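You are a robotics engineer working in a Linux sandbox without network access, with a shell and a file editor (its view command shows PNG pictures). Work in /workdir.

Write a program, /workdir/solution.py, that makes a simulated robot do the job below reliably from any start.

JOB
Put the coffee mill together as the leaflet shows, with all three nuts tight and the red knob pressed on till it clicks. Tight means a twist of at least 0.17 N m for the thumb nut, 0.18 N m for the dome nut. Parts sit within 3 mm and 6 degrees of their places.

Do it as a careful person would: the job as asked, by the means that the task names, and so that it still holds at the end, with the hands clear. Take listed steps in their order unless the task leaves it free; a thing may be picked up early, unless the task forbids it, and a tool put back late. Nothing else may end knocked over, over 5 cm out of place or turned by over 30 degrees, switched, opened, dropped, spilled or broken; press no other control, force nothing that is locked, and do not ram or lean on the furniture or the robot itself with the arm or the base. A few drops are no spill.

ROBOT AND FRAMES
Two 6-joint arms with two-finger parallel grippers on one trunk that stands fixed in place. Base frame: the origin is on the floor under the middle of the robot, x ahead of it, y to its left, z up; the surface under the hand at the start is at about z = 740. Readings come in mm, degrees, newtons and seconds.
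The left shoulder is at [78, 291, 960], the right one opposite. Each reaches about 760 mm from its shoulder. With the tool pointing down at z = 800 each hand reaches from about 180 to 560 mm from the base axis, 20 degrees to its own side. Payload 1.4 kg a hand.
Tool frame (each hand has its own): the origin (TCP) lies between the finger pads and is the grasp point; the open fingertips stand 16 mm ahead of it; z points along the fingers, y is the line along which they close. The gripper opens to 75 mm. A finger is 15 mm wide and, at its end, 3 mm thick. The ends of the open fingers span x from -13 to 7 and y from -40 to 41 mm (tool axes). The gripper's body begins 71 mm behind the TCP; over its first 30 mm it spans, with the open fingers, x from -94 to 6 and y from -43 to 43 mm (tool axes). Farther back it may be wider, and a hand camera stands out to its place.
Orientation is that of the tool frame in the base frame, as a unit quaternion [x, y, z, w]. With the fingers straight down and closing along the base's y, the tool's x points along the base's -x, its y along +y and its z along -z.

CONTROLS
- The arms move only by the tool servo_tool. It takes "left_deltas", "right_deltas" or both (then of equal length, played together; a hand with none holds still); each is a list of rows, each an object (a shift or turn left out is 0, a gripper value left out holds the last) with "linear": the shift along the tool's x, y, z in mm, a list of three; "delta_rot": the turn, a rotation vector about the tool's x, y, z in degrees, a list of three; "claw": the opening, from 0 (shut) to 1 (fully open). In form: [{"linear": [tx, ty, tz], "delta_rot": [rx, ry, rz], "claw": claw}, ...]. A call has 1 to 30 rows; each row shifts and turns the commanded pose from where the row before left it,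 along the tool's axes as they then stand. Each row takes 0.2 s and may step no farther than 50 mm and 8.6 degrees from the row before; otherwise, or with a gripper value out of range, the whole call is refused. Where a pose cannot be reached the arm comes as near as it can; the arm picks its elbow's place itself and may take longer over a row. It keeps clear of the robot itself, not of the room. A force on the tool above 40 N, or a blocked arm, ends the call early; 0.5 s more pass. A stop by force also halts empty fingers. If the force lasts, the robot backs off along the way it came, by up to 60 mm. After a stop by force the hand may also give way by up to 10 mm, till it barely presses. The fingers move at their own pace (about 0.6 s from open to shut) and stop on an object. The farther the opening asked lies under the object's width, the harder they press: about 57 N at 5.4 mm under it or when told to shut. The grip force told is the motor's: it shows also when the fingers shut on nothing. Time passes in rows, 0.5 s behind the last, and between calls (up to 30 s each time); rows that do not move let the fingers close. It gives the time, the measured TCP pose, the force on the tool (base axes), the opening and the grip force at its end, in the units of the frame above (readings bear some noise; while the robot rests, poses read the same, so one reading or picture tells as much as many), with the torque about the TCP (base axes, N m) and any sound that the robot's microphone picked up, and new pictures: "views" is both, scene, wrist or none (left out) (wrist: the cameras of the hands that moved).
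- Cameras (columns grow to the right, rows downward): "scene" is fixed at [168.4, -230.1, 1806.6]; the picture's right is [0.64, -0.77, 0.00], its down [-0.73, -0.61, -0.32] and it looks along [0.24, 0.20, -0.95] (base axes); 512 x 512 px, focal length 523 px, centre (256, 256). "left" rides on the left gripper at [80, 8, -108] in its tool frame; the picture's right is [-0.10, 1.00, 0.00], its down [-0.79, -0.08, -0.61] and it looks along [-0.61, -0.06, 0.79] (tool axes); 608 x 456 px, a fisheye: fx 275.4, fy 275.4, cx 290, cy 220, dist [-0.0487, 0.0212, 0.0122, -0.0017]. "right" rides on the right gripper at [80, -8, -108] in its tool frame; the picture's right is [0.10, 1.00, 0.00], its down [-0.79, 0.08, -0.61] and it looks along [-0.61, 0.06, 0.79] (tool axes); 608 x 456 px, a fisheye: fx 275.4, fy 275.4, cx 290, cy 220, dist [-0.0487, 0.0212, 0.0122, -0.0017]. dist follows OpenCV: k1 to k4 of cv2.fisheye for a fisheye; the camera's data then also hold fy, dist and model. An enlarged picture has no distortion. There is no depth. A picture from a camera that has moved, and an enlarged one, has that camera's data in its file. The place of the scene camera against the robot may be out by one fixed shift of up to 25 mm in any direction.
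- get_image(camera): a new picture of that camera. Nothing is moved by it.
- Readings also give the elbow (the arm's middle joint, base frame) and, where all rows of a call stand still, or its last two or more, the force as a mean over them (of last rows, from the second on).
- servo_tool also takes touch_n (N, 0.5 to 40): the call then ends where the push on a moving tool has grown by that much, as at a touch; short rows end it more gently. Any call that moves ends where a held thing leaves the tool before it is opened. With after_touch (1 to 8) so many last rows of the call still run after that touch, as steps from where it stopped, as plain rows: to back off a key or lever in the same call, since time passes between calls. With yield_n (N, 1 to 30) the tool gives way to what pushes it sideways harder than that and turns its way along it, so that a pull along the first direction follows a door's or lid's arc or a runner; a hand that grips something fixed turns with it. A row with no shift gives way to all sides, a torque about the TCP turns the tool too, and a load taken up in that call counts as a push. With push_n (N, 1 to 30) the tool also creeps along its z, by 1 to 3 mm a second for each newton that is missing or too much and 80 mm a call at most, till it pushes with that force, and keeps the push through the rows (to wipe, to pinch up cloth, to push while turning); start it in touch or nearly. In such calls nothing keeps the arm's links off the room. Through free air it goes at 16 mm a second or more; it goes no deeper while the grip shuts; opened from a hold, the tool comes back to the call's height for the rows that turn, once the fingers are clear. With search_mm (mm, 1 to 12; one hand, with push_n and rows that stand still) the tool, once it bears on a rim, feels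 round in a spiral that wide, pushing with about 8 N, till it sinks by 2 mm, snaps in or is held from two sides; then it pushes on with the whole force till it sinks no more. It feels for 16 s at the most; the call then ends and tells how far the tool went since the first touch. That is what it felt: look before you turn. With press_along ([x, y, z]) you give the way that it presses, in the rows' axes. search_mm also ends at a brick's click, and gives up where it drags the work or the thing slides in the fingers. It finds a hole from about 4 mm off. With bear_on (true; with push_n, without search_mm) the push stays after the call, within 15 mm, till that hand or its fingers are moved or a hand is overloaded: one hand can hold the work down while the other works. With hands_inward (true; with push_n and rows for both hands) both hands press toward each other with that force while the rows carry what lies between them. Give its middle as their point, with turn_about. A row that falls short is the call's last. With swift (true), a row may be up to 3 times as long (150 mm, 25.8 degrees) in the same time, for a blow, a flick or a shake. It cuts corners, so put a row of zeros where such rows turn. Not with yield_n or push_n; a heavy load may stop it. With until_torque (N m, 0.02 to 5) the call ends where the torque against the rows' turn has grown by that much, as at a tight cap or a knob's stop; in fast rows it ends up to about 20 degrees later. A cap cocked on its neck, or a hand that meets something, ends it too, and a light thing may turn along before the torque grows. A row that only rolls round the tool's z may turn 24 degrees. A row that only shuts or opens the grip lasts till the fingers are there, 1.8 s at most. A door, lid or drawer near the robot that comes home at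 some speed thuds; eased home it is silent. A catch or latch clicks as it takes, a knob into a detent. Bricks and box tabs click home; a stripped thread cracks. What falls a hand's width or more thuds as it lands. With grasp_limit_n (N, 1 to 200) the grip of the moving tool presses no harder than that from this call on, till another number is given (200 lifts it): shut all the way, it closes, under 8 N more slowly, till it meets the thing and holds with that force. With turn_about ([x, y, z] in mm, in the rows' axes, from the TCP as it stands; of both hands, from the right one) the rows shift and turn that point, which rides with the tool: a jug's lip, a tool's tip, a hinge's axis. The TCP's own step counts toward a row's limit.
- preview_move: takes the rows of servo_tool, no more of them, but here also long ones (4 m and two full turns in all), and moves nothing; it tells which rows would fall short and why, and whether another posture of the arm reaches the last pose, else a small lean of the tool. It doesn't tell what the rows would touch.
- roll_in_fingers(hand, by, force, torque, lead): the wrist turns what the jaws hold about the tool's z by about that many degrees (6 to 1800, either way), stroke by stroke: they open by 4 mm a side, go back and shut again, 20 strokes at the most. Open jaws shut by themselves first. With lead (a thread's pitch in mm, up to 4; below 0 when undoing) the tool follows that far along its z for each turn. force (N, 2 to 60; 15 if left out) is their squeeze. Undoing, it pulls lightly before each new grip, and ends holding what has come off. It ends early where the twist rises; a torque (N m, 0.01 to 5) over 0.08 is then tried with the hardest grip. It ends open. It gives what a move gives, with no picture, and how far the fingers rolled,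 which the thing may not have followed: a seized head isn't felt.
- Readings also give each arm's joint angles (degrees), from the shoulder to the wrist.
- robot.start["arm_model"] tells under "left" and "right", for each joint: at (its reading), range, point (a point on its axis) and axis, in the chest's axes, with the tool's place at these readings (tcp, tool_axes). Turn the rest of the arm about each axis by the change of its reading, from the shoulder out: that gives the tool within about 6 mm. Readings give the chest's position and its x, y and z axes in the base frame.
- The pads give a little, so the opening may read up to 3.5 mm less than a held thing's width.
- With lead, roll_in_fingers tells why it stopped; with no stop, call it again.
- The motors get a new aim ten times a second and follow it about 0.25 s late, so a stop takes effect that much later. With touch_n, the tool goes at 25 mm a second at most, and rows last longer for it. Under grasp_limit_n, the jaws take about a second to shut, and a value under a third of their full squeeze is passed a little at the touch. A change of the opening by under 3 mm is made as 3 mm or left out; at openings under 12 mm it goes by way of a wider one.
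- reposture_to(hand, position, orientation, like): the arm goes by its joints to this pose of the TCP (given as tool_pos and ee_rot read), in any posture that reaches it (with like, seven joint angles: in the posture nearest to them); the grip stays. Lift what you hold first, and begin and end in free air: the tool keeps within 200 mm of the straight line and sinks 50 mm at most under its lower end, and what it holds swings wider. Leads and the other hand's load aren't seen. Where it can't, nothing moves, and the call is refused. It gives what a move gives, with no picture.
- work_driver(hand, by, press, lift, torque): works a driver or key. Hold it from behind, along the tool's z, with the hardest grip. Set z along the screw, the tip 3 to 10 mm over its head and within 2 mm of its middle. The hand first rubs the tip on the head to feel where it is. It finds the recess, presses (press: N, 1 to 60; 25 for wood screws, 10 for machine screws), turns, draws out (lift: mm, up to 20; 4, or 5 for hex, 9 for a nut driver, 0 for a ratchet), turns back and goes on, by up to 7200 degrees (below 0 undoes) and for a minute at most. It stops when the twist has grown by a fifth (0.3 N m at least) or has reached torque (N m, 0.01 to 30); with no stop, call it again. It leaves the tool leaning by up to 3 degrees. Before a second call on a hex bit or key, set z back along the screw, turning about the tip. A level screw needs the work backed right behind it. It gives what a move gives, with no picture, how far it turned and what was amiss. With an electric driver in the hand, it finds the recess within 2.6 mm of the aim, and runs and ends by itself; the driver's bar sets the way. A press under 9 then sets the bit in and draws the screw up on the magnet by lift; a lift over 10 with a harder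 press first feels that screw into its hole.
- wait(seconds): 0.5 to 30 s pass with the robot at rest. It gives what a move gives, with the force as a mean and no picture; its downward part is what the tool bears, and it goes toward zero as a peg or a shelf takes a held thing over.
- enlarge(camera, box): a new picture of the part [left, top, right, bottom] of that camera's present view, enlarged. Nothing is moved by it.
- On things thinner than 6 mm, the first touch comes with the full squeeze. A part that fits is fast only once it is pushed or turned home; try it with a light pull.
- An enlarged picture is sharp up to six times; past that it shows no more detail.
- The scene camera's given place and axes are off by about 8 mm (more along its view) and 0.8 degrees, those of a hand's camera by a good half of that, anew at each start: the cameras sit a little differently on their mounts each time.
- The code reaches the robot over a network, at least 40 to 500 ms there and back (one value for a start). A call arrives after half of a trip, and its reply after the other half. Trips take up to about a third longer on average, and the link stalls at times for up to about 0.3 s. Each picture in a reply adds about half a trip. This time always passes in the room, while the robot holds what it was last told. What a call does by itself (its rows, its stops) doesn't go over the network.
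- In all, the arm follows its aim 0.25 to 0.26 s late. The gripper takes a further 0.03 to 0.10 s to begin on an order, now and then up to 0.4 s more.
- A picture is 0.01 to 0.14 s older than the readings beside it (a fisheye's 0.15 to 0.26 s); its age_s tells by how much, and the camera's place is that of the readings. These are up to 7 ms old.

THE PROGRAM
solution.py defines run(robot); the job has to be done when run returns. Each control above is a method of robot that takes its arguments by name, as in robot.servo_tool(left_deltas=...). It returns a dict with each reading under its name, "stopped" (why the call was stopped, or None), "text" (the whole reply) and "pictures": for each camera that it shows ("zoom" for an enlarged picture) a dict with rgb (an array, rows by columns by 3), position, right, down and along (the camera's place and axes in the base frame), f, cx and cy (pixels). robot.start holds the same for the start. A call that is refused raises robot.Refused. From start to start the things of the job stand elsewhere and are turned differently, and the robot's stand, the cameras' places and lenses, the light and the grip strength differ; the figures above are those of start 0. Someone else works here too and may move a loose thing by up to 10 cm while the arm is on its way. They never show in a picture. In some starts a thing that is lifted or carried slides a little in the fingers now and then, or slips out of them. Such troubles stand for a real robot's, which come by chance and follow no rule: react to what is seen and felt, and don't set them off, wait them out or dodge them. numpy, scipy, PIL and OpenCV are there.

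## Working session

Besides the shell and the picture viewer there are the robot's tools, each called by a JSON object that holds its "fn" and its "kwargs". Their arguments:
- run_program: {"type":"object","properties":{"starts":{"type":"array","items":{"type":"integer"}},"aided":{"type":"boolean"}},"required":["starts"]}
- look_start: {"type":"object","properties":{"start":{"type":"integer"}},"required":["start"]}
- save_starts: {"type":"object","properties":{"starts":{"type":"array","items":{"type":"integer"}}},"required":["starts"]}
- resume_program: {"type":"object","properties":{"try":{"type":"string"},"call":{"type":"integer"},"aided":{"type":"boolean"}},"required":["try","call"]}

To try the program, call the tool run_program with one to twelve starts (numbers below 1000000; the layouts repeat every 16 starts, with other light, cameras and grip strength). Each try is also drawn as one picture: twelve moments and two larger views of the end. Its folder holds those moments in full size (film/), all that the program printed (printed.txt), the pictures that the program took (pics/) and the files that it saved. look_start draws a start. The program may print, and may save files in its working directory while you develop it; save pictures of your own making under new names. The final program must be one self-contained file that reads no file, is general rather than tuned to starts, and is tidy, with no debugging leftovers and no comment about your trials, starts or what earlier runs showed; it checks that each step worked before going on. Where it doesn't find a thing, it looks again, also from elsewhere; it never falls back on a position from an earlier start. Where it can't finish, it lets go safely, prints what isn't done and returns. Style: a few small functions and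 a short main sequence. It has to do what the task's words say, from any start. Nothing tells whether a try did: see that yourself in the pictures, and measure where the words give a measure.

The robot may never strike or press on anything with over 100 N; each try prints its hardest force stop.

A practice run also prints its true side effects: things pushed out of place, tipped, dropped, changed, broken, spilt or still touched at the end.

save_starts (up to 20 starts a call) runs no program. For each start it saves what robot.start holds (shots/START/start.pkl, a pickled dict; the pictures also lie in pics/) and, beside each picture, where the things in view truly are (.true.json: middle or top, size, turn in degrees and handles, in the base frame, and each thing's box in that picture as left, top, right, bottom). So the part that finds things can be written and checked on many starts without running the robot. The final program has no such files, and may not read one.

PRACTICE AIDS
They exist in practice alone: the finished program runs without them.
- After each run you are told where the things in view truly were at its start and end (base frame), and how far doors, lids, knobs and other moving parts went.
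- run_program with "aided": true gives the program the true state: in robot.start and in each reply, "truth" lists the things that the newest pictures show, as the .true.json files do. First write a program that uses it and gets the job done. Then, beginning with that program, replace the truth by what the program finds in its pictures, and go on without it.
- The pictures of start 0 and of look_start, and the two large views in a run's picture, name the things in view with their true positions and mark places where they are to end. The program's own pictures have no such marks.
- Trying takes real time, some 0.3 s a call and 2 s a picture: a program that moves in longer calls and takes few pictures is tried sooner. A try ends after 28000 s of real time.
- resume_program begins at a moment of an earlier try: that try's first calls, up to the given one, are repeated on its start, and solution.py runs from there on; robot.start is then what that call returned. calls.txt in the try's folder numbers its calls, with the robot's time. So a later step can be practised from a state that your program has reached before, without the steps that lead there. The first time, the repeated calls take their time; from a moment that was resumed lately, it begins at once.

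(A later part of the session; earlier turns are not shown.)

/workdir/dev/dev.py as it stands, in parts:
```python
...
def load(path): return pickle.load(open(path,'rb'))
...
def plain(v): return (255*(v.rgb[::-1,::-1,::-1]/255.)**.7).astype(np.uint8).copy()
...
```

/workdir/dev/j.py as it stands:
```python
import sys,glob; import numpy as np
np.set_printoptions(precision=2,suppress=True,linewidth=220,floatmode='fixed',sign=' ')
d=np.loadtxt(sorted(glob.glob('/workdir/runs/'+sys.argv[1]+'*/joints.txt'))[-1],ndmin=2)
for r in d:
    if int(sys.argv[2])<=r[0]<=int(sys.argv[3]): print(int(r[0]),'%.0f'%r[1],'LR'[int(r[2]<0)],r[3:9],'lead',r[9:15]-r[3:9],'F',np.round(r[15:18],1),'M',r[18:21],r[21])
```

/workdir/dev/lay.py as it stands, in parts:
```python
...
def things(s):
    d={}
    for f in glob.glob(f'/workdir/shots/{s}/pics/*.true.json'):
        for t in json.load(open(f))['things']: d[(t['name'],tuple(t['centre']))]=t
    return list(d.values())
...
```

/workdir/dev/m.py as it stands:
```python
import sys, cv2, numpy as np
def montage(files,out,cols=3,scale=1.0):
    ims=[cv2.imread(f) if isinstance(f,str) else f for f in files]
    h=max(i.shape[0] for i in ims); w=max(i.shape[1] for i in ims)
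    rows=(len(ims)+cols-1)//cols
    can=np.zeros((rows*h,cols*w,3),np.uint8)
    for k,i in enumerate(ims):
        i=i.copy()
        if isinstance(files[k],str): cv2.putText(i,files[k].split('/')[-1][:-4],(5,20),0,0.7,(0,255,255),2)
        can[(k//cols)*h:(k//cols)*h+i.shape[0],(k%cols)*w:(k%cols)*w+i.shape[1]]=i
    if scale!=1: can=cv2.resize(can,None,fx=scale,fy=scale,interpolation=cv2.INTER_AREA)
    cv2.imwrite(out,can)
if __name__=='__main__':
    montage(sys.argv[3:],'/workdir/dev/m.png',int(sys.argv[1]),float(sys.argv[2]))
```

```bash
cd /workdir; cat dev/dev.py dev/build.py dev/v.sh dev/lay.py; cat solution.py; nproc; free -g
```

```text
"""development harness: counts calls, logs views, saves states"""
import sys,os,pickle,time,subprocess
sys.path.insert(0,'/workdir/dev')
subprocess.run([sys.executable,'/workdir/dev/build.py'])
import mill
from mill import *
np.set_printoptions(precision=2,suppress=True,linewidth=220)
class Proxy:
    def __init__(s,robot): s.robot=robot; s.start=robot.start; s.n=0; s.Refused=robot.Refused; s.truth={}; s.see(robot.start)
    def see(s,r):
        for t in r.get('truth') or []: s.truth.setdefault(t['name'],{})[0 if t['name']!='thumb nut' else tuple(t['centre'])]=t
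    def __getattr__(s,k):
        if k.startswith('__') or k=='robot': raise AttributeError(k)
        def f(**kw):
            r=getattr(s.robot,k)(**kw); s.n+=1; s.see(r); s.last=r; return r
        return f
    def __getstate__(s): return dict(n=s.n,truth=s.truth,start=None)
    def __setstate__(s,d): s.__dict__.update(d)
def _vstate(s):
    d=dict(s.__dict__); d['rgb']=cv2.imencode('.png',d['rgb'])[1]; d.pop('image'); d.pop('vivid'); d['grains']={}; return d
def _vset(s,d):
    View.__init__(s,dict(rgb=cv2.imdecode(d.pop('rgb'),1),f=0,cx=0,cy=0),None); s.__dict__.update(d)
View.__getstate__=_vstate; View.__setstate__=_vset
def save(name,obj): pickle.dump(obj,open(name+'.pkl','wb'))
def load(path): return pickle.load(open(path,'rb'))
def draw(v,shape,T,others=(),im=None):
    if im is None: im=(255*(v.rgb[:,:,::-1]/255.)**.7).astype(np.uint8).copy()
    P,u,n=v.edges(shape,T,others)
    if len(u):
        e,w=v.match(u,n,2)
        for p,ee,ww in zip(u,e,w): cv2.circle(im,tuple((p*16).astype(int)),12,(0,255,0) if abs(ee)<1.5 and ww>.3 else(255,0,255),-1,cv2.LINE_AA,4)
    return im
def plain(v): return (255*(v.rgb[::-1,::-1,::-1]/255.)**.7).astype(np.uint8).copy()
NAMES={'case':'mill case','drawer':'grounds drawer','spindle':'burr spindle','ring burr':'ring burr','hopper':'copper hopper','bush':'bearing bush','lid':'hopper lid','collar':'notched collar','crank':'mill crank','thumb nut':'thumb nut','dome nut':'dome nut','knob':'crank knob'}
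def true_pose(name,t): return on_mat(*t['centre'][:2],t['yaw'])@shift(*{'drawer':(0,-39),'crank':(-41,0)}.get(name,(0,0)))
def truth_bench(arms,c):
    """bench filled from the saved layouts (development only)"""
    import lay
    b=Bench(arms,c); best=None
    for s in range(16):
        ts=lay.things(s); t=[t for t in ts if t['name']=='mill case'][0]
        d=norm(np.array(t['centre'][:2])-c.pose[:2,3]+[-5,0])+5*abs(wrap(t['yaw']-heading(c.pose[:3,0])))
        if best is None or d<best[0]: best=(d,s,ts,t)
    d,s,ts,t=best; off=shift(*(c.pose[:2,3]-t['centre'][:2])); print('layout',s,'offset',off[:2,3])
    back={v:k for k,v in NAMES.items()}
    for t in ts:
        k=back.get(t['name'])
        if k=='knob':
            b.things.append(Thing(k,off@on_mat(*t['centre'][:2],t['yaw'])@LYING))
        elif k and k!='case': b.things.append(Thing(k,off@true_pose(k,t)))
        elif not k and 'leaflet' not in t['name']:
            w,h,z=t['size']; b.things.append(Thing('clutter',off@on_mat(*t['centre'][:2],t['yaw']),Shape().block((-w/2,w/2),(-h/2,h/2),(0,z))))
        elif not k:
            w,h,z=t['size']; b.things.append(Thing('clutter',off@on_mat(*t['centre'][:2],t['yaw']),Shape().solid([(x,y,zz) for x in(-w/2,w/2) for y,zz in((-h/2,0),(h/2,0),(h/2,z),(-h/2,10))])))
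    return b
def _tstate(s):
    d=dict(s.__dict__)
    if s.kind in SHAPES: d['shape']=None
    return d
def _tset(s,d):
    s.__dict__.update(d)
    if s.shape is None: s.shape=SHAPES[s.kind]
Thing.__getstate__=_tstate; Thing.__setstate__=_tset
ROBOT=[None]; COUNT=[0]
def _log(tag,*a):
    n=ROBOT[0].n if ROBOT[0] else 0
    if tag=='joints':
        r=a[0].reply; sd=a[0].side
        if ROBOT[0]: open('joints.txt','a').write(' '.join('%.3f'%x for x in [n,r.get('clock',0),SIDES[sd],*a[0].joints,*a[0].order,*r[sd+'_contact_force'],*r[sd+'_ft_torque'],a[0].width])+'\n')
    elif len(a)>1 and isinstance(a[1],View):
        part,v,T,found,others=a[:5]; COUNT[0]+=1
        d=untwist(inv(part.pose@frame(part.shape.middle()))@T@frame(part.shape.middle()))
        print(f'[{n}] {tag} {part.kind} #{COUNT[0]} found {found:.2f} moved {np.round(d,1)} at {np.round(T[:3,3],1)} lean {lean(T):.1f}',*a[5:])
        if ROBOT[0]:
            os.makedirs('v',exist_ok=True); cv2.imwrite(f'v/{COUNT[0]:03d}.jpg',draw(v,part.shape,T,others)[::-1,::-1])
    else: print(f'[{n}] {tag}',*[np.round(x,2) if isinstance(x,(float,np.ndarray)) else x for x in a])
mill.log=log=_log
def begin(robot,state=None):
    """returns proxy and bench; state: path of a checkpoint"""
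    robot=Proxy(robot); ROBOT[0]=robot; sys.stdout=open('log.txt','a',buffering=1)
    if state is None: return robot,None
    robot.n,b=load('/workdir/runs/'+state+'.pkl')
    for a in b.arms: a.robot=robot
    for t in b.named('trunk'): t.shape=TRUNK
    return robot,b
def mark(name,b): save(name,(ROBOT[0].n,b)); print('== checkpoint',name,ROBOT[0].n)
def peek(name,arm,place=None,radius=0):
    v=arm.look(place,radius); os.makedirs('v',exist_ok=True); cv2.imwrite(f'v/{name}.jpg',plain(v)); return v
def _astate(s):
    d=dict(s.__dict__); d['reply']=None; d['lens']={k:(v if k!='rgb' else np.zeros((456,608,3),np.uint8)[:456]) for k,v in d['lens'].items()}; return d
Arm.__getstate__=_astate
import traceback
def attempt(f,*a,**k):
    try: f(*a,**k); return True
    except Exception as e: print('!!',traceback.format_exc()); say('!!',ROBOT[0].n,repr(e)); return False
def brief(r,side): return {k:v for k,v in r.items() if k not in('text','pictures','truth') and not k.startswith(('chest','left' if side=='right' else 'right')) and 'elbow' not in k}
START=int(os.getcwd().split('start')[-1]) if 'start' in os.getcwd() else -1
def say(*a): print(*a); print(*a,file=sys.__stdout__)
import glob,sys,re
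src='\n\n'.join(open(f).read().rstrip('\n')+'\n' for f in sorted(glob.glob('/workdir/src/*.py')))
open('/workdir/dev/mill.py','w').write(src+'\n\ndef log(*a): pass\n')
if len(sys.argv)>1: open('/workdir/solution.py','w').write(re.sub(r'(?m)^ *log\(.*\n','',src))
#!/bin/bash
# v.sh COLS SCALE [run dir] [names...]: montage of logged overlays
d=${3:-$(ls -d /workdir/runs/* | tail -1)}; [ -d "$d" ] || d=$(ls -d /workdir/runs/$3* | tail -1)
c=$1; s=$2; shift; shift; shift
if [ $# -gt 0 ]; then f=""; for n in "$@"; do f="$f $(ls $d/v/$n.jpg)"; done; else f=$(ls $d/v/*.jpg); fi
python /workdir/dev/m.py $c $s $f
import json,glob,cv2,numpy as np
from m import montage
def things(s):
    d={}
    for f in glob.glob(f'/workdir/shots/{s}/pics/*.true.json'):
        for t in json.load(open(f))['things']: d[(t['name'],tuple(t['centre']))]=t
    return list(d.values())
if __name__=='__main__':
  ims=[]
  for s in range(16):
    k=.5; im=np.full((330,480,3),255,np.uint8)
    P=lambda x,y:(int(240-y*k),int(390-x*k))
    for y in(300,-300):
        for r in(410,465,600): cv2.circle(im,P(60,y),int(r*k),(225,225,225),1)
    names=set()
    for t in things(s):
        c=np.array(t['centre'][:2]); a=np.radians(t['yaw']); R=np.array([[np.cos(a),-np.sin(a)],[np.sin(a),np.cos(a)]]); w,h=np.array(t['size'][:2])/2
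        q=np.array([P(*(c+R@[i*w,j*h])) for i,j in((1,1),(1,-1),(-1,-1),(-1,1))])
        cv2.polylines(im,[q],True,(0,0,0),1)
        if t['name'] in('mill case','grounds drawer'): cv2.arrowedLine(im,P(*c),P(*(c+R@[0,-h-(130 if 'case' in t['name'] else 0)])),(0,0,255),1,tipLength=.1)
        cv2.putText(im,t['name'].split()[-1][:4] if 'nut' not in t['name'] and t['name']!='ring burr' else t['name'][:4],P(*c),0,.35,(200,0,0),1); names.add(t['name'])
    cv2.putText(im,str(s),(5,20),0,.7,(0,0,255),2); cv2.rectangle(im,(0,0),(479,329),(0,0,0)); ims.append(im)
    print(s,len(names),[n for n in names if n not in('mill case','grounds drawer','burr spindle','ring burr','copper hopper','bearing bush','hopper lid','notched collar','mill crank','thumb nut','dome nut','crank knob')])
  montage(ims,'/workdir/dev/m.png',4,1)
import sys; sys.path.insert(0,'/workdir/dev')
from dev import *
def state(S,tag):
    a=S.arm; r=a.reply; log(tag,S.angle,'off',untwist(inv(S.hand(S.angle,S.height))@a.pose),'Mz',r[a.side+'_ft_torque'][2],'F',r[a.side+'_contact_force'],'lag6',a.order[5]-a.joints[5],'w',a.width,r[a.side+'_finger_force'],r['clock'],[v for k,v in r.items() if 'sound' in k])
def nut(b):
    part=[t for t in b.things if isinstance(t.carrier,Arm)][0]; arm=part.carrier
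    seat=frame((48,48,102.5),(0,0,heading((inv(b.case.pose)@part.pose)[:3,0])))
    S=Screwing(Fitting(b,part,seat)); log('ends',S.ends); a0,a1=min(S.ends[0],70),max(S.ends[1],-70)
    arm.jaws(0,grasp_limit_n=15); state(S,'shut')
    S.turn_to(a1,S.height-4); state(S,'turned')
    for k in range(26):
        arm.relax(); arm.jaws(36); last=S.height
        if k<4 or k%2: S.see_nut()
        S.turn_to(a0,S.height); state(S,'back'); arm.jaws(0); 
        S.turn_to(a1,S.height-1); state(S,'turned')
        if k>3 and abs(arm.reply[arm.side+'_ft_torque'][2])>0.33: break
    arm.relax(); arm.jaws(36); S.see_nut(); S.turn_to(20,S.height); arm.settle(S.hand(20,S.height),1); mark('n1',b)
    arm.jaws(0,grasp_limit_n=200); state(S,'firm')
    for k in range(14):
        S.turn_to(19-k,S.height); state(S,'tight')
        if abs(arm.reply[arm.side+'_ft_torque'][2])>0.55: break
    arm.relax(); arm.jaws(36); S.see_nut()
def rest(b):
    one=lambda k: b.named(k)[0]
    for kind,yaws in(('lid',ROUND),('collar',ROUND),('crank',(0,))):
        mount(b,one(kind),seats(kind,yaws)); mark(kind[:4],b)
def run(robot):
    robot,b=begin(robot,{11:'026_start11/n0',6:'026_start6/bush'}[START])
    attempt(nut if START==11 else rest,b)
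2
               total        used        free      shared  buff/cache   available
Mem:               3           0           3           0           0           3
Swap:              0           0           0
```

```bash
cd /workdir/dev; python lay.py | head -3; python - <<'E'
import lay,json
for t in lay.things(7): print({k:v for k,v in t.items() if k!='box'})
print()
for s in range(16):
    for t in lay.things(s):
        if 'leaf' in t['name'] or 'rest' in t['name'] or 'block' in t['name']: print(s,t['name'],t['centre'],t['size'],t['yaw'],t.get('tilt'))
E
```

```text
0 14 ['dark bar', 'seal stand']
1 14 ['dark bar', 'spindle rest']
2 15 ['dark bar', 'spindle rest', 'coffee mill leaflet']
{'name': 'mill case', 'centre': [362.0, -4.0, 796.0], 'size': [140.0, 140.0, 112.0], 'yaw': -83.0, 'tilt': 0, 'foot_top_z': [740.0, 852.0]}
{'name': 'grounds drawer', 'centre': [218.0, 207.0, 763.0], 'size': [96.0, 132.0, 46.0], 'yaw': -46.0, 'tilt': 0, 'foot_top_z': [740.0, 786.0]}
{'name': 'burr spindle', 'centre': [471.0, -28.0, 797.0], 'size': [31.0, 31.0, 113.0], 'yaw': -85.0, 'tilt': 0, 'foot_top_z': [740.0, 853.0]}
{'name': 'ring burr', 'centre': [451.0, 162.0, 751.0], 'size': [52.0, 41.0, 22.0], 'yaw': -25.0, 'tilt': 0, 'foot_top_z': [740.0, 762.0]}
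{'name': 'copper hopper', 'centre': [363.0, 225.0, 763.0], 'size': [158.0, 64.0, 46.0], 'yaw': -92.0, 'tilt': 0, 'foot_top_z': [740.0, 786.0]}
{'name': 'bearing bush', 'centre': [561.0, -240.0, 754.0], 'size': [20.0, 20.0, 27.0], 'yaw': -24.0, 'tilt': 0, 'foot_top_z': [740.0, 767.0]}
{'name': 'hopper lid', 'centre': [466.0, 295.0, 747.0], 'size': [66.0, 66.0, 14.0], 'yaw': -90.0, 'tilt': 0, 'foot_top_z': [740.0, 754.0]}
{'name': 'notched collar', 'centre': [232.0, -106.0, 744.0], 'size': [33.0, 33.0, 9.0], 'yaw': 176.0, 'tilt': 0, 'foot_top_z': [740.0, 749.0]}
{'name': 'mill crank', 'centre': [194.0, -225.0, 753.0], 'size': [103.0, 21.0, 26.0], 'yaw': -171.0, 'tilt': 0, 'foot_top_z': [740.0, 766.0]}
{'name': 'thumb nut', 'centre': [270.0, -158.0, 747.0], 'size': [24.0, 24.0, 14.0], 'yaw': 80.0, 'tilt': 0, 'foot_top_z': [740.0, 754.0]}
{'name': 'thumb nut', 'centre': [366.0, -135.0, 747.0], 'size': [24.0, 24.0, 14.0], 'yaw': -108.0, 'tilt': 0, 'foot_top_z': [740.0, 754.0]}
{'name': 'dome nut', 'centre': [422.0, -227.0, 749.0], 'size': [25.0, 25.0, 18.0], 'yaw': 143.0, 'tilt': 0, 'foot_top_z': [740.0, 757.0]}
{'name': 'crank knob', 'centre': [286.0, -230.0, 753.0], 'size': [28.0, 28.0, 36.0], 'yaw': 135.0, 'tilt': 78, 'foot_top_z': [735.0, 770.0]}
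{'name': 'spindle rest', 'centre': [435.0, -128.0, 750.0], 'size': [60.0, 60.0, 20.0], 'yaw': 90.0, 'tilt': 0, 'foot_top_z': [740.0, 760.0]}
{'name': 'coffee mill leaflet', 'centre': [597.0, 22.0, 873.0], 'size': [420.0, 193.0, 265.0], 'yaw': -90.0, 'tilt': 0, 'foot_top_z': [740.0, 1005.0]}
{'name': 'linen tray', 'centre': [385.0, 480.0, 763.0], 'size': [228.0, 280.0, 46.0], 'yaw': -90.0, 'tilt': 0, 'foot_top_z': [740.0, 786.0]}

1 spindle rest [535.0, -78.0, 750.0] [60.0, 60.0, 20.0] 90.0 0
2 spindle rest [485.0, -128.0, 750.0] [60.0, 60.0, 20.0] 90.0 0
2 coffee mill leaflet [651.0, 76.0, 873.0] [420.0, 193.0, 265.0] -91.0 0
3 spindle rest [535.0, -278.0, 750.0] [60.0, 60.0, 20.0] 90.0 0
4 spindle rest [535.0, -228.0, 750.0] [60.0, 60.0, 20.0] 90.0 0
4 coffee mill leaflet [697.0, -78.0, 873.0] [420.0, 193.0, 265.0] -90.0 0
5 spindle rest [485.0, -278.0, 750.0] [60.0, 60.0, 20.0] 90.0 0
5 coffee mill leaflet [647.0, -128.0, 873.0] [420.0, 193.0, 265.0] -90.0 0
6 spindle rest [535.0, -78.0, 750.0] [60.0, 60.0, 20.0] 90.0 0
7 spindle rest [435.0, -128.0, 750.0] [60.0, 60.0, 20.0] 90.0 0
7 coffee mill leaflet [597.0, 22.0, 873.0] [420.0, 193.0, 265.0] -90.0 0
8 spindle rest [485.0, -228.0, 750.0] [60.0, 60.0, 20.0] 90.0 0
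10 spindle rest [535.0, -128.0, 750.0] [60.0, 60.0, 20.0] 90.0 0
11 spindle rest [435.0, -178.0, 750.0] [60.0, 60.0, 20.0] 90.0 0
11 coffee mill leaflet [602.0, -51.0, 873.0] [420.0, 193.0, 265.0] -90.0 0
12 spindle rest [535.0, -178.0, 750.0] [60.0, 60.0, 20.0] 90.0 0
13 spindle rest [535.0, -78.0, 750.0] [60.0, 60.0, 20.0] 90.0 0
14 coffee mill leaflet [649.0, 19.0, 873.0] [420.0, 193.0, 265.0] -89.0 0
14 spindle rest [485.0, -128.0, 750.0] [60.0, 60.0, 20.0] 90.0 0
15 spindle rest [585.0, -178.0, 750.0] [60.0, 60.0, 20.0] 90.0 0
```

View /workdir/dev/m.png

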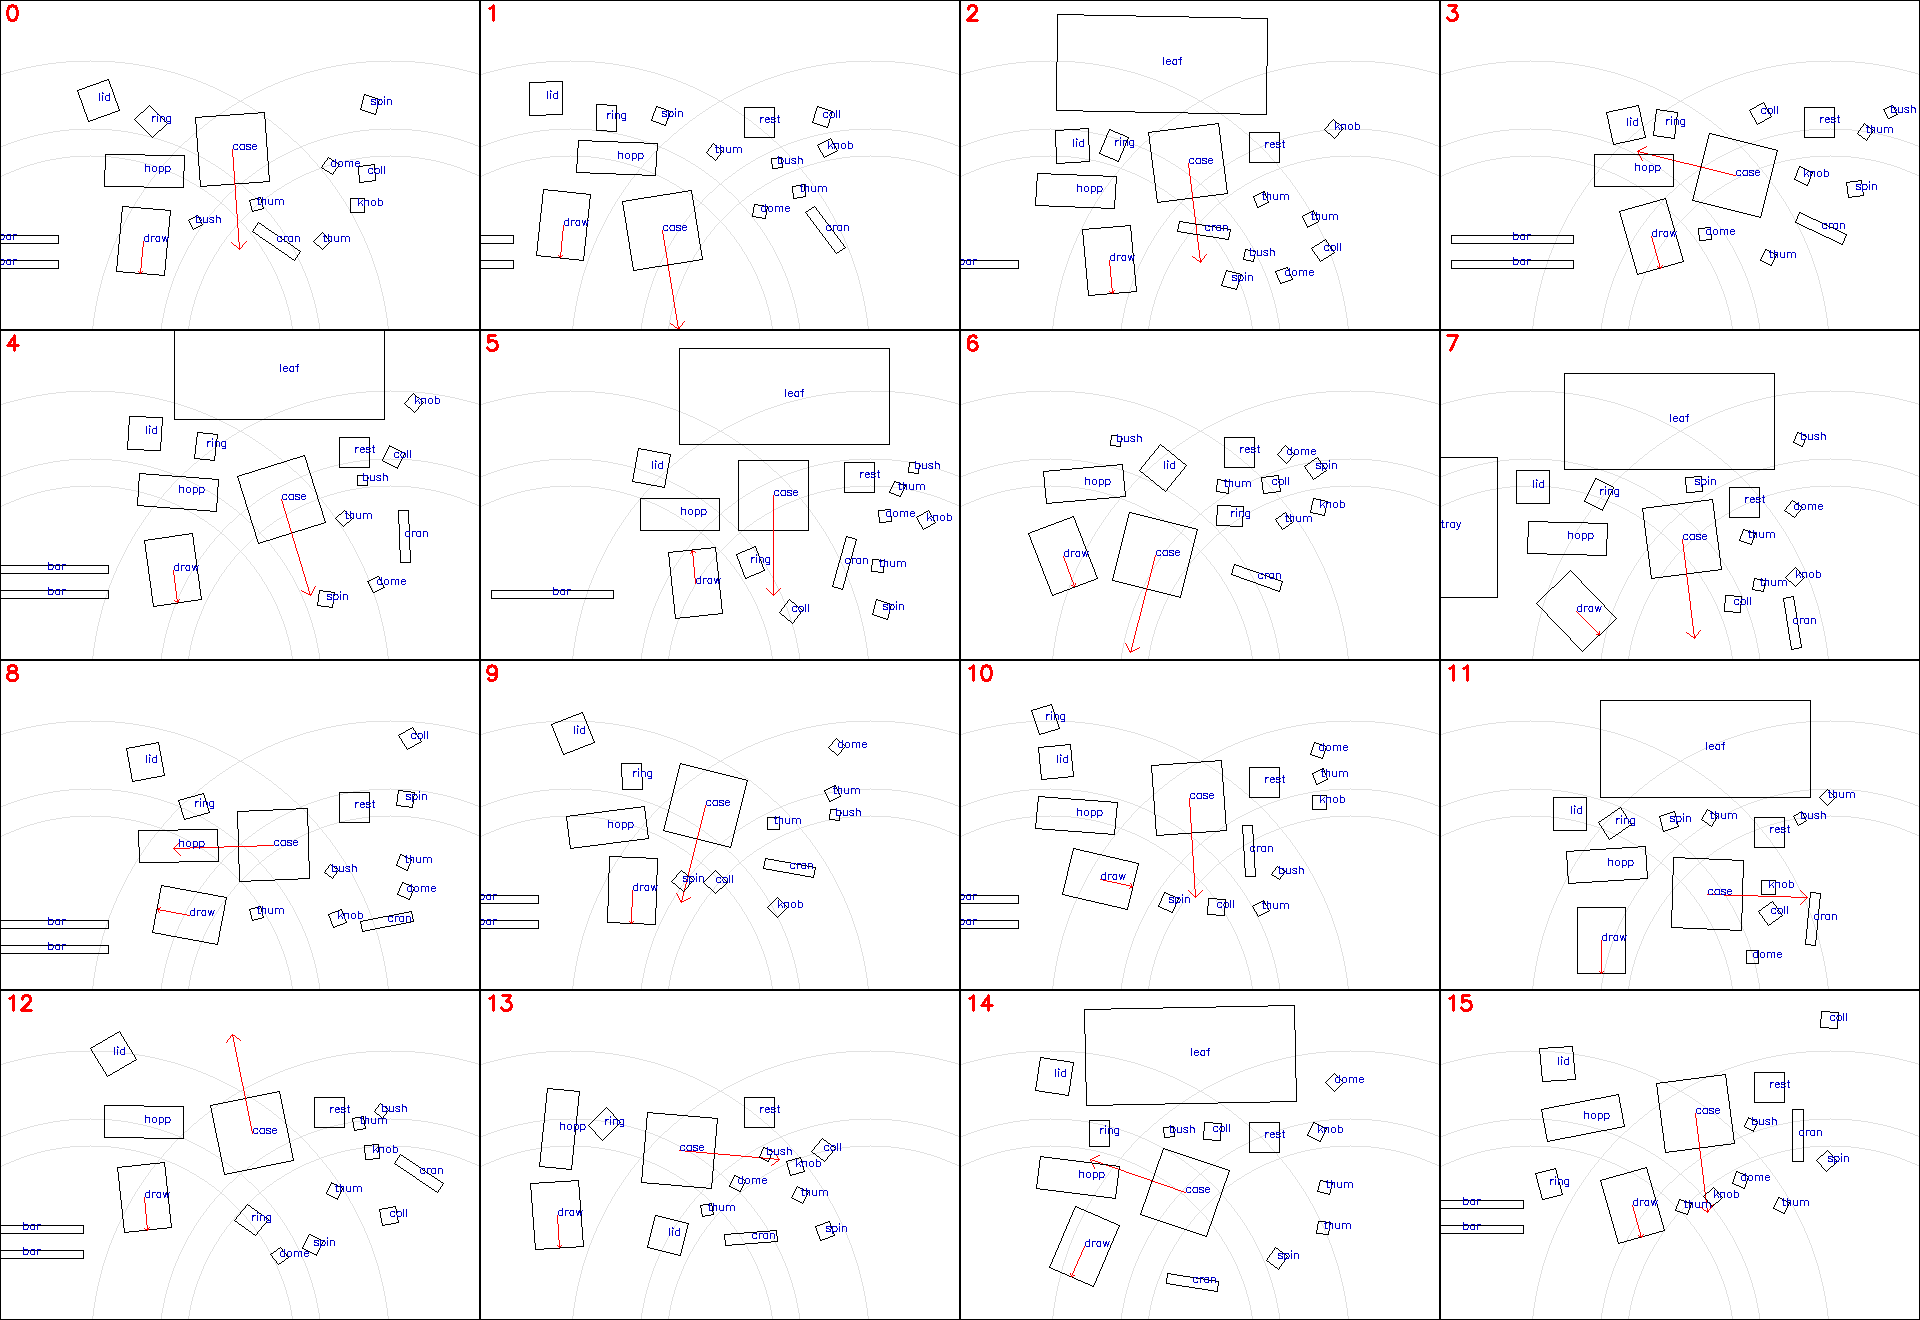

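View /workdir/dev/leaf.png

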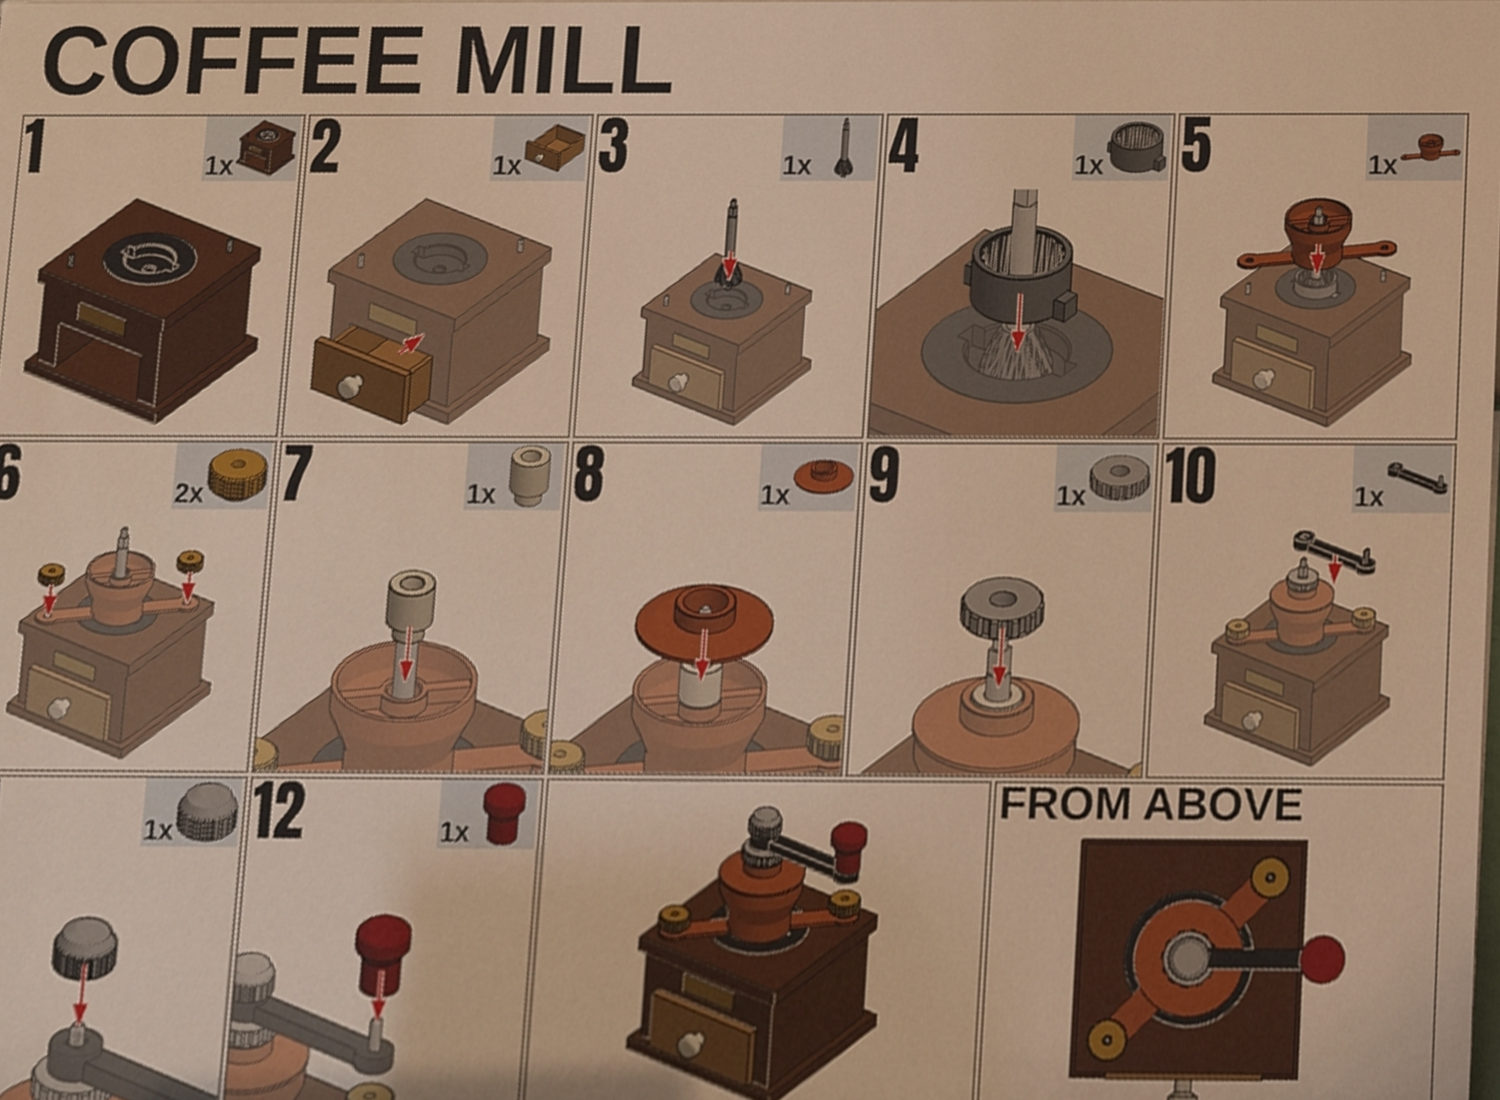

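```bash
cd /workdir/runs; ls 014_start7 028_start6; cat 027*/log.txt | cut -c1-230 | tail -32; tail -22 028_start6/log.txt | cut -c1-200; tail -8 028_start6/calls.txt | cut -c1-250
```

```text
014_start7:
cal.pkl
calls.txt
film
film.png
pics
printed.txt
solution.py

028_start6:
calls.txt
coll.pkl
film
film.png
joints.txt
lid.pkl
log.txt
pics
printed.txt
solution.py
v
[238] back 50 off [ 3.27  0.38 -1.38 -0.46 -0.18  1.38] Mz -0.02 F [2.8, 2.7, 0.5] lag6 0.46 w 35.8 0.0 540.7 []
[240] turned -70 off [-0.09  0.06 -1.66 -0.74  0.3  -0.63] Mz 0.11 F [-1.3, -0.1, -0.4] lag6 -1.05 w 23.7 13.3 547.5 []
[243] mill case #27 found 0.96 moved [-0.1  0.4 -0.6  0.   0.   0.1] at [302.6 -54.8 740.8] lean 1.1
[243] nut thumb nut #28 found 0.88 moved [-0. -0.  0. -0.  0.  0.] at [353.3  -7.5 842.4] lean 1.1 [-0.18 -0.04  0.22 -0.01 -0.03  0.  ]
[244] back 50 off [ 3.96  0.65 -1.73 -0.44 -0.15  1.46] Mz -0.04 F [1.9, 0.9, 0.4] lag6 0.5 w 35.8 0.0 554.7 []
[246] turned -70 off [-0.48  0.   -2.21 -0.81  0.51 -0.54] Mz 0.17 F [0.7, 1.2, -0.5] lag6 -1.09 w 23.7 14.0 561.2 []
[249] back 50 off [ 3.73 -0.23 -3.12 -0.26 -0.27  1.55] Mz -0.01 F [2.3, 2.2, -0.3] lag6 0.54 w 35.8 0.1 567.9 []
[251] turned -70 off [ 0.9  -0.28 -3.18 -0.92  0.63 -0.54] Mz 0.16 F [-2.4, -0.9, 0.5] lag6 -1.04 w 23.7 15.2 574.7 []
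[254] mill case #29 found 0.99 moved [-0.2  0.2  0.3  0.1  0.   0. ] at [302.3 -54.6 741.1] lean 1.1
[254] nut thumb nut #30 found 0.90 moved [-0.   0.   0.1  0.  -0.  -0. ] at [353.1  -7.3 842.8] lean 1.1 [-0.18 -0.04  0.29  0.   -0.04  0.  ]
[255] back 50 off [ 3.42 -0.78 -2.82 -0.41 -0.25  1.49] Mz -0.01 F [2.9, 3.8, -0.5] lag6 0.46 w 35.8 0.1 582.0 []
[257] turned -70 off [ 0.19  0.46 -2.62 -0.85  0.94 -0.26] Mz 0.15 F [7.4, 5.1, 2.1] lag6 -0.87 w 23.8 11.5 588.5 []
[260] mill case #31 found 0.97 moved [ 0.4 -0.  -0.3  0.  -0.  -0. ] at [302.7 -54.6 740.8] lean 1.1
[260] nut thumb nut #32 found 0.89 moved [ 0.1 -0.1 -0.3 -0.  -0.   0. ] at [353.6  -7.4 842.2] lean 1.1 [-0.11 -0.09  0.02 -0.01 -0.04  0.  ]
== checkpoint n1 269
[270] firm 20 off [ 1.91 -1.19 -0.52 -0.51 -0.23  0.61] Mz 0.06 F [-2.9, -2.3, 0.4] lag6 0.16 w 23.3 60.1 606.2 []
[271] tight 19 off [ 1.71 -1.34 -0.5  -0.4  -0.25 -0.09] Mz 0.14 F [-0.6, -0.4, -0.1] lag6 -0.45 w 23.3 59.8 607.7 []
[272] tight 18 off [ 1.28 -1.47 -0.61 -0.4  -0.09 -0.57] Mz 0.14 F [1.8, 0.6, 0.3] lag6 -0.85 w 23.3 59.6 609.2 []
[273] tight 17 off [ 1.65 -1.19 -0.72 -0.38  0.07 -1.01] Mz 0.17 F [-5.6, -6.9, 0.0] lag6 -1.2 w 23.3 59.9 610.6 []
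[274] tight 16 off [ 1.51 -1.25 -0.73 -0.28  0.14 -1.46] Mz 0.26 F [-4.3, -5.6, -0.3] lag6 -1.56 w 23.3 60.4 612.1 []
[275] tight 15 off [ 1.55 -0.68 -0.64 -0.24  0.13 -1.58] Mz 0.27 F [-3.2, -3.9, -0.6] lag6 -1.6 w 23.3 60.5 613.7 []
[276] tight 14 off [ 1.48 -0.23 -0.65 -0.22  0.12 -1.86] Mz 0.31 F [-3.3, -4.1, -1.7] lag6 -1.79 w 23.3 59.9 615.1 []
[277] tight 13 off [ 1.45  0.   -0.22 -0.18  0.03 -1.93] Mz 0.31 F [-5.3, -5.7, 0.3] lag6 -1.82 w 23.3 60.1 616.6 []
[278] tight 12 off [ 1.22  0.01 -0.66 -0.22  0.13 -2.01] Mz 0.33 F [-4.7, -7.3, 0.0] lag6 -1.88 w 23.3 59.9 618.0 []
[279] tight 11 off [ 1.28 -0.01 -0.21 -0.17  0.02 -2.12] Mz 0.35 F [-4.5, -5.0, 1.7] lag6 -1.98 w 23.3 59.6 619.5 []
[280] tight 10 off [ 1.28  0.03 -0.68 -0.2   0.12 -2.04] Mz 0.32 F [-5.7, -6.4, -0.1] lag6 -1.9 w 23.3 60.2 621.0 []
[281] tight 9 off [ 1.38  0.11 -0.22 -0.12  0.05 -2.05] Mz 0.33 F [-4.8, -6.5, -0.7] lag6 -1.88 w 23.3 60.0 622.4 []
[282] tight 8 off [ 1.55 -0.2  -0.58 -0.11  0.01 -1.88] Mz 0.31 F [-7.3, -8.5, 0.3] lag6 -1.76 w 23.3 60.4 623.9 []
[283] tight 7 off [ 1.24 -0.09 -0.74 -0.18  0.22 -2.05] Mz 0.36 F [-3.8, -3.8, -0.1] lag6 -1.89 w 23.3 60.4 625.3 []
[284] tight 6 off [ 1.41 -0.04 -0.56 -0.16  0.18 -2.12] Mz 0.32 F [-5.1, -6.1, 0.3] lag6 -1.96 w 23.3 59.8 626.8 []
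[287] mill case #33 found 0.95 moved [ 0.5 -0.5 -0.2 -0.1 -0.3  0. ] at [303.5 -55.2 740.6] lean 0.9
[287] nut thumb nut #34 found 0.89 moved [ 0.1  0.2  0.6 -0.   0.1 -0. ] at [353.8  -7.5 842.7] lean 0.9 [-0.03  0.09  0.6  -0.03  0.04 -0.  ]
  File "/workdir/dev/dev.py", line 94, in attempt
    try: f(*a,**k); return True
         ~^^^^^^^^
  File "solution.py", line 26, in rest
    mount(b,one(kind),seats(kind,yaws)); mark(kind[:4],b)
    ~~~~~^^^^^^^^^^^^^^^^^^^^^^^^^^^^^^
  File "/workdir/dev/mill.py", line 1295, in mount
    fitting = bring(bench, part, seats)
  File "/workdir/dev/mill.py", line 1274, in bring
    bench.travel(grip.arm, fitting.hand(clear))
    ~~~~~~~~~~~~^^^^^^^^^^^^^^^^^^^^^^^^^^^^^^^
  File "/workdir/dev/mill.py", line 1025, in travel
    arm.follow(max(routes, key=lambda route: route[0])[1])
    ~~~~~~~~~~^^^^^^^^^^^^^^^^^^^^^^^^^^^^^^^^^^^^^^^^^^^^
  File "/workdir/dev/mill.py", line 607, in follow
    self.send(orders + [orders[-1], orders[-1], last + self.drag.mean(0)], **options)
    ~~~~~~~~~^^^^^^^^^^^^^^^^^^^^^^^^^^^^^^^^^^^^^^^^^^^^^^^^^^^^^^^^^^^^^^^^^^^^^^^^
  File "/workdir/dev/mill.py", line 596, in send
    raise Failed(f"the {self.side} arm was held up: {self.reply['stopped'] or 'out of reach'}")
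mill.Failed: the right arm was held up: stopped in row 12 (right hand): the held thing left the tool; the commanded pose is now the measured one

!! 298 Failed('the right arm was held up: stopped in row 12 (right hand): the held thing left the tool; the commanded pose is now the measured one')
291 614.0 s servo_tool
292 615.4 s servo_tool
293 616.8 s servo_tool
294 618.2 s servo_tool
295 619.4 s servo_tool
296 621.4 s servo_tool
297 621.6 s enlarge
298 626.1 s servo_tool
```

```bash
cd /workdir/dev; cat > t.py <<'E'
from dev import *
c,views,spots_,zooms,mat,bare=load('/workdir/runs/014_start7/cal.pkl')
print(type(zooms),list(zooms.keys())[:30],[(np.round(p[:2]),round(h)) for p,h in spots_])
print(len(views),views[0].rgb.shape,[v.rgb.shape for v in list(zooms.values())[:3]] if isinstance(list(zooms.values())[0],View) else list(zooms.values())[0])
ims=[plain(v) for v in views]
from m import montage
montage(ims,'/workdir/dev/m.png',4,0.75)
E
python t.py; python j.py 028_start6 305 330 | cut -c1-200
```

```text
<class 'dict'> [1, 5, 7, 8, 22, 3, 9, 14, 17, 20, 19, 25, 0, 13, 16, 21, 23, 2, 10, 18, 4, 6, 11, 12, 15, 24] [(array([212., 222.]), 47), (array([448., 295.]), 34), (array([ 418., -125.]), 33), (array([355., 215.]), 22), (array([ 268., -228.]), 17), (array([342., 252.]), 16), (array([ 210., -102.]), 15), (array([648., 355.]), 14), (array([348., 290.]), 13), (array([340., 158.]), 13), (array([ 348., -132.]), 13), (array([ 210., -220.]), 12), (array([ 248., -158.]), 12), (array([ 402., -228.]), 11), (array([415., 165.]), 10), (array([ 175., -222.]), 10), (array([ 545., -240.]), 10), (array([592., 395.]), 9), (array([240., 350.]), 8), (array([ 200., -308.]), 8), (array([450., 152.]), 7), (array([ 602., -310.]), 7), (array([622., 378.]), 7), (array([ 580., -310.]), 6),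 (array([ 250., -308.]), 6), (array([ 228., -308.]), 6)]
8 (456, 608, 3) [(608, 608, 3), (608, 608, 3), (608, 608, 3)]
```

View /workdir/dev/m.png

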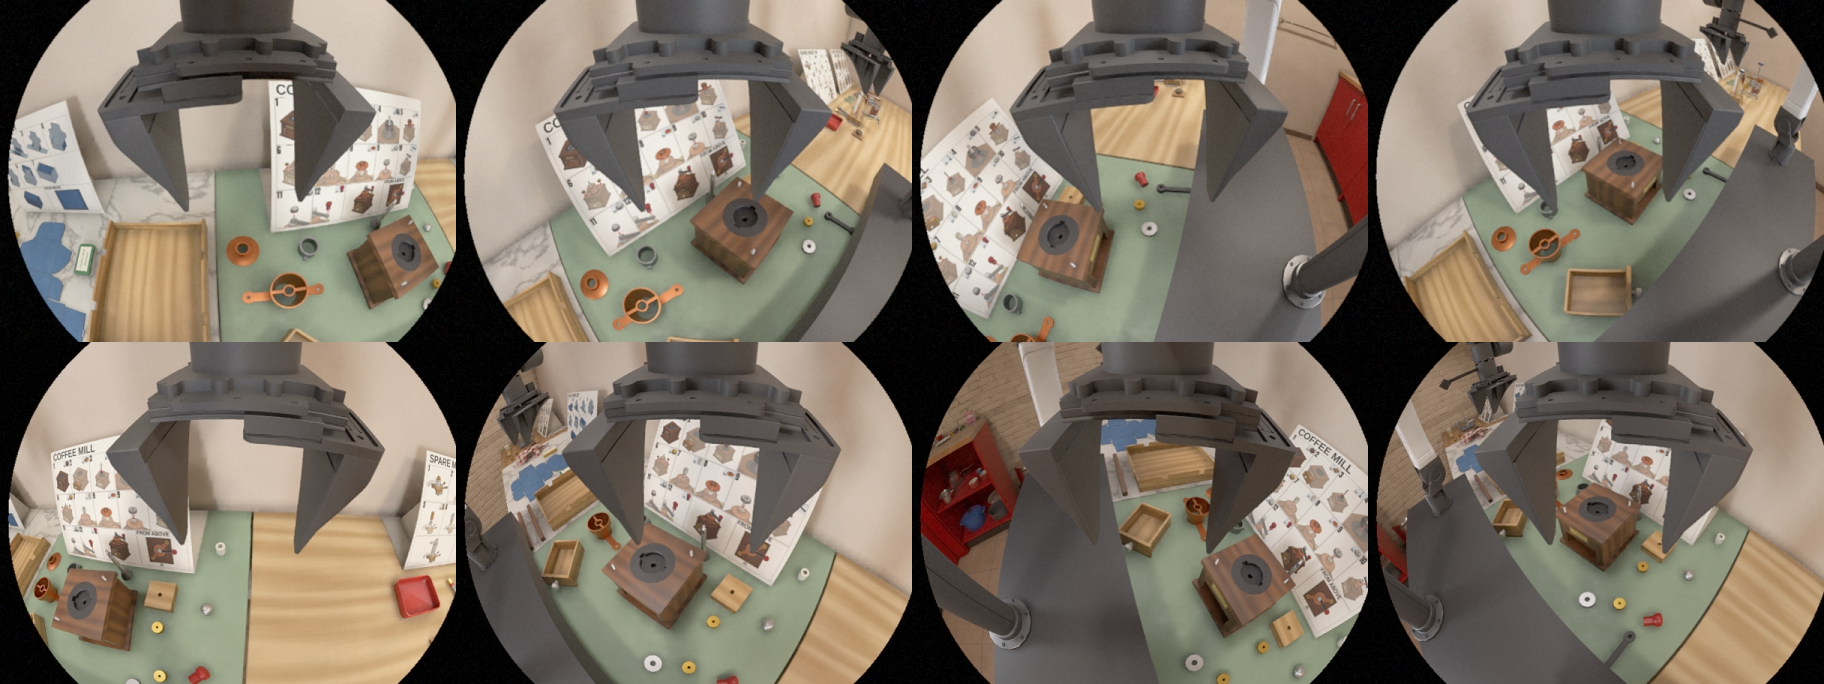

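View /workdir/runs/028_start6/film.png

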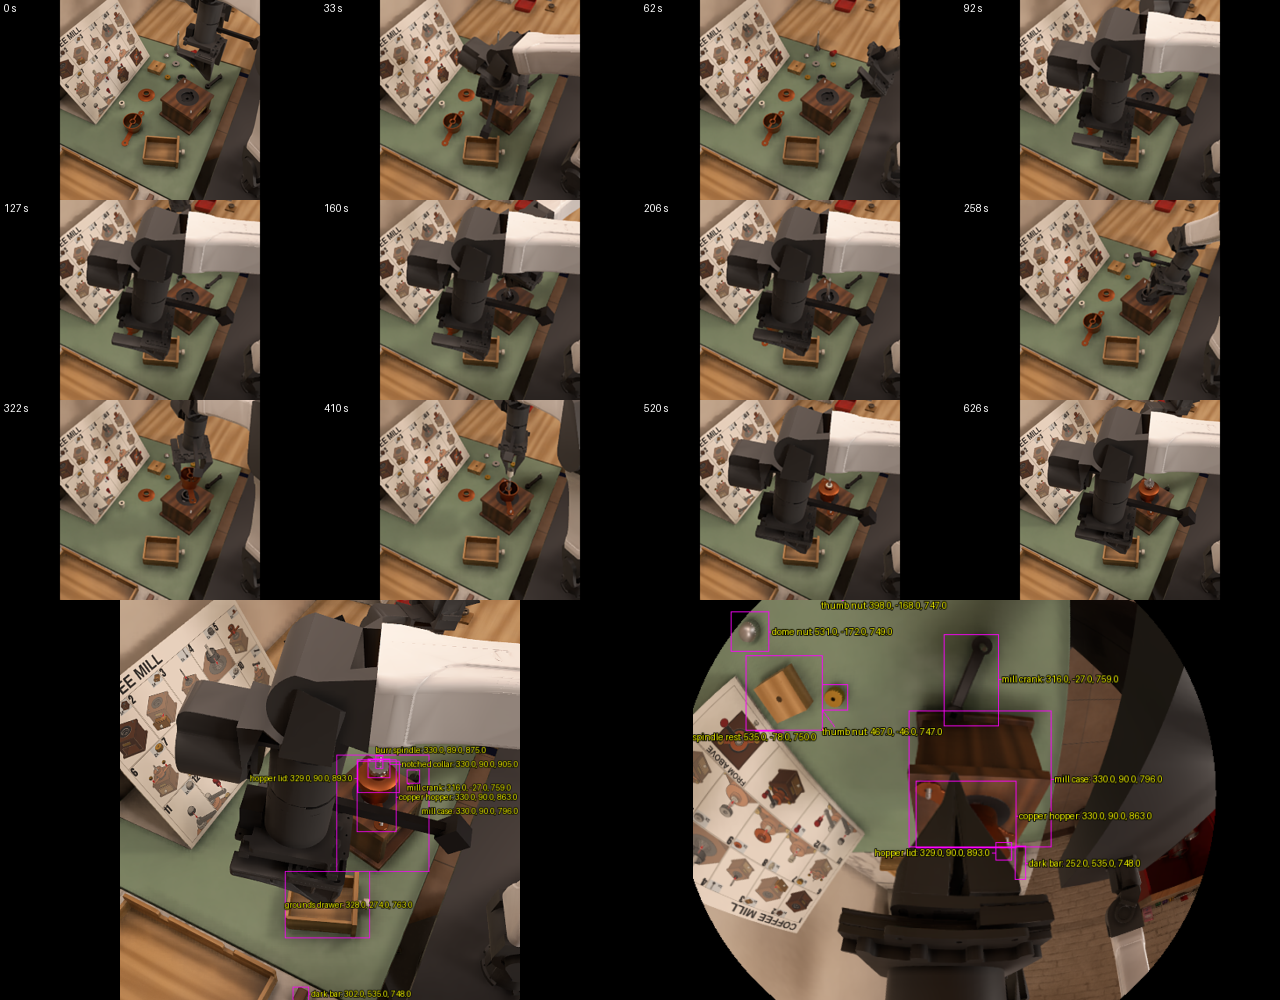

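```bash
cd /workdir/runs; grep -n "crank" 028_start6/log.txt | cut -c1-200; cat 028_start6/printed.txt | tail; python ../dev/j.py 028_start6 286 299 | cut -c1-200; cat 014_start7/solution.py
```

```text
44:[272] plan crank right 16
45:[275] locate crank #25 found 0.90 moved [-2.   2.2  0.5 -0.1 -0.   0.2] at [290.3 -71.9 740.5] lean 0.1
46:[286] locate crank #26 found 0.82 moved [-0.1 -0.1  0.2 -0.  -0.1  0.2] at [290.1 -71.7 740.6] lean 0.2
47:[295] shut crank 11.0 [ 0.94 -0.   -1.05  0.29 -0.23 -0.24]
48:[297] held crank #27 found 0.86 moved [ 0.2  0.2  0.  -0.   0.1 -0.2] at [290.3 -71.3 765.7] lean 0.2
!! 298 Failed('the right arm was held up: stopped in row 12 (right hand): the held thing left the tool; the commanded pose is now the measured one')
287 608 R [  42.20   23.42  132.65    8.00    7.67   27.86] lead [ 0.11  0.02  0.10 -0.81  0.13  0.16] F [ 0.20 -1.70  0.90] M [ 0.07  0.07 -0.02] 25.7
288 610 R [  42.15   23.44  132.61    8.03    7.85   28.31] lead [ 0.09  0.04  0.11 -0.95  0.35 -0.01] F [-0.30 -0.80  1.80] M [-0.01  0.02 -0.01] 26.0
289 611 R [  42.17   23.44  132.61    8.03    7.85   28.29] lead [ 0.01  0.09  0.07 -1.05  0.46  0.06] F [-0.70 -0.70  0.80] M [ 0.02  0.05  0.04] 25.7
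290 613 R [  42.11   23.43  132.64    8.00    7.99   28.40] lead [ 0.10  0.16  0.04 -1.12  0.41 -0.08] F [-0.60 -1.30  0.90] M [ 0.05  0.03 -0.02] 25.7
291 614 R [  42.08   23.43  132.64    8.00    8.00   28.43] lead [ 0.07  0.22  0.07 -1.19  0.46  0.01] F [-0.10 -1.20  1.40] M [ 0.01  0.04 -0.03] 25.7
292 615 R [  42.16   23.45  132.63    8.00    7.85   28.30] lead [-0.04  0.25  0.07 -1.18  0.62  0.16] F [-1.10 -1.20  1.40] M [ 0.00 -0.02 -0.04] 25.7
293 617 R [  42.16   23.45  132.63    8.00    7.85   28.30] lead [ 0.04  0.31  0.07 -1.18  0.61  0.04] F [-0.70 -0.60  2.20] M [-0.07  0.09 -0.05] 25.7
294 618 R [  42.15   23.45  132.64    7.98    7.84   28.21] lead [ 0.05  0.36  0.06 -1.17  0.62  0.12] F [-1.20 -1.50  2.00] M [-0.04  0.09 -0.02] 25.7
295 619 R [  42.00   23.45  132.63    7.88    8.12   28.48] lead [ 0.20  0.36  0.08 -1.06  0.34 -0.14] F [-0.20 -1.60 -0.60] M [-0.04 -0.01 -0.04] 11.0
296 621 R [  41.91   18.62  131.32   13.80    7.98   28.42] lead [ 0.07  0.32  0.02 -0.48  0.21  0.12] F [-0.50 -1.40  0.20] M [-0.05 -0.01 -0.03] 11.0
298 626 R [ 45.98  20.57  97.00  46.70   7.11  26.17] lead [  8.66  14.49 -35.45  19.18  -0.82  -4.15] F [-0.50 -1.00  0.30] M [ 0.05 -0.02  0.02] 0.0
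import sys; sys.path.insert(0,'/workdir/dev')
from dev import *
def run(robot):
    robot=Proxy(robot); arms=[Arm(robot,s) for s in SIDES]
    for a in arms: park(a)
    c=calibrate(arms); views=[]
    for a in arms: views+=overview(a,POSTS); park(a)
    mat,bare,rows,cols=bare_ground(views,c.case)
    zone=np.zeros_like(mat); zone[rows[0]:rows[1],max(0,cols[0]-25):cols[1]+25]=True
    sp=spots(~bare,zone&~footprint(CASE,c.case,5)); solids=CASE.placed(c.case)
    best=[int(np.argmax([sightline(v,p,solids) for v in views])) for p,h in sp]; zooms={}
    for k in sorted(set(best)):
        a=views[k].arm; look_out(a,POSTS[k%4])
        for i,(p,h) in enumerate(sp):
            if best[i]==k: zooms[i]=a.look(p+[0,0,25],105)
        if k==max(b for b in best if b//4==k//4): park(a)
    save('cal',(c,views,sp,zooms,mat,bare)); print(c.state[60:],len(sp))
```

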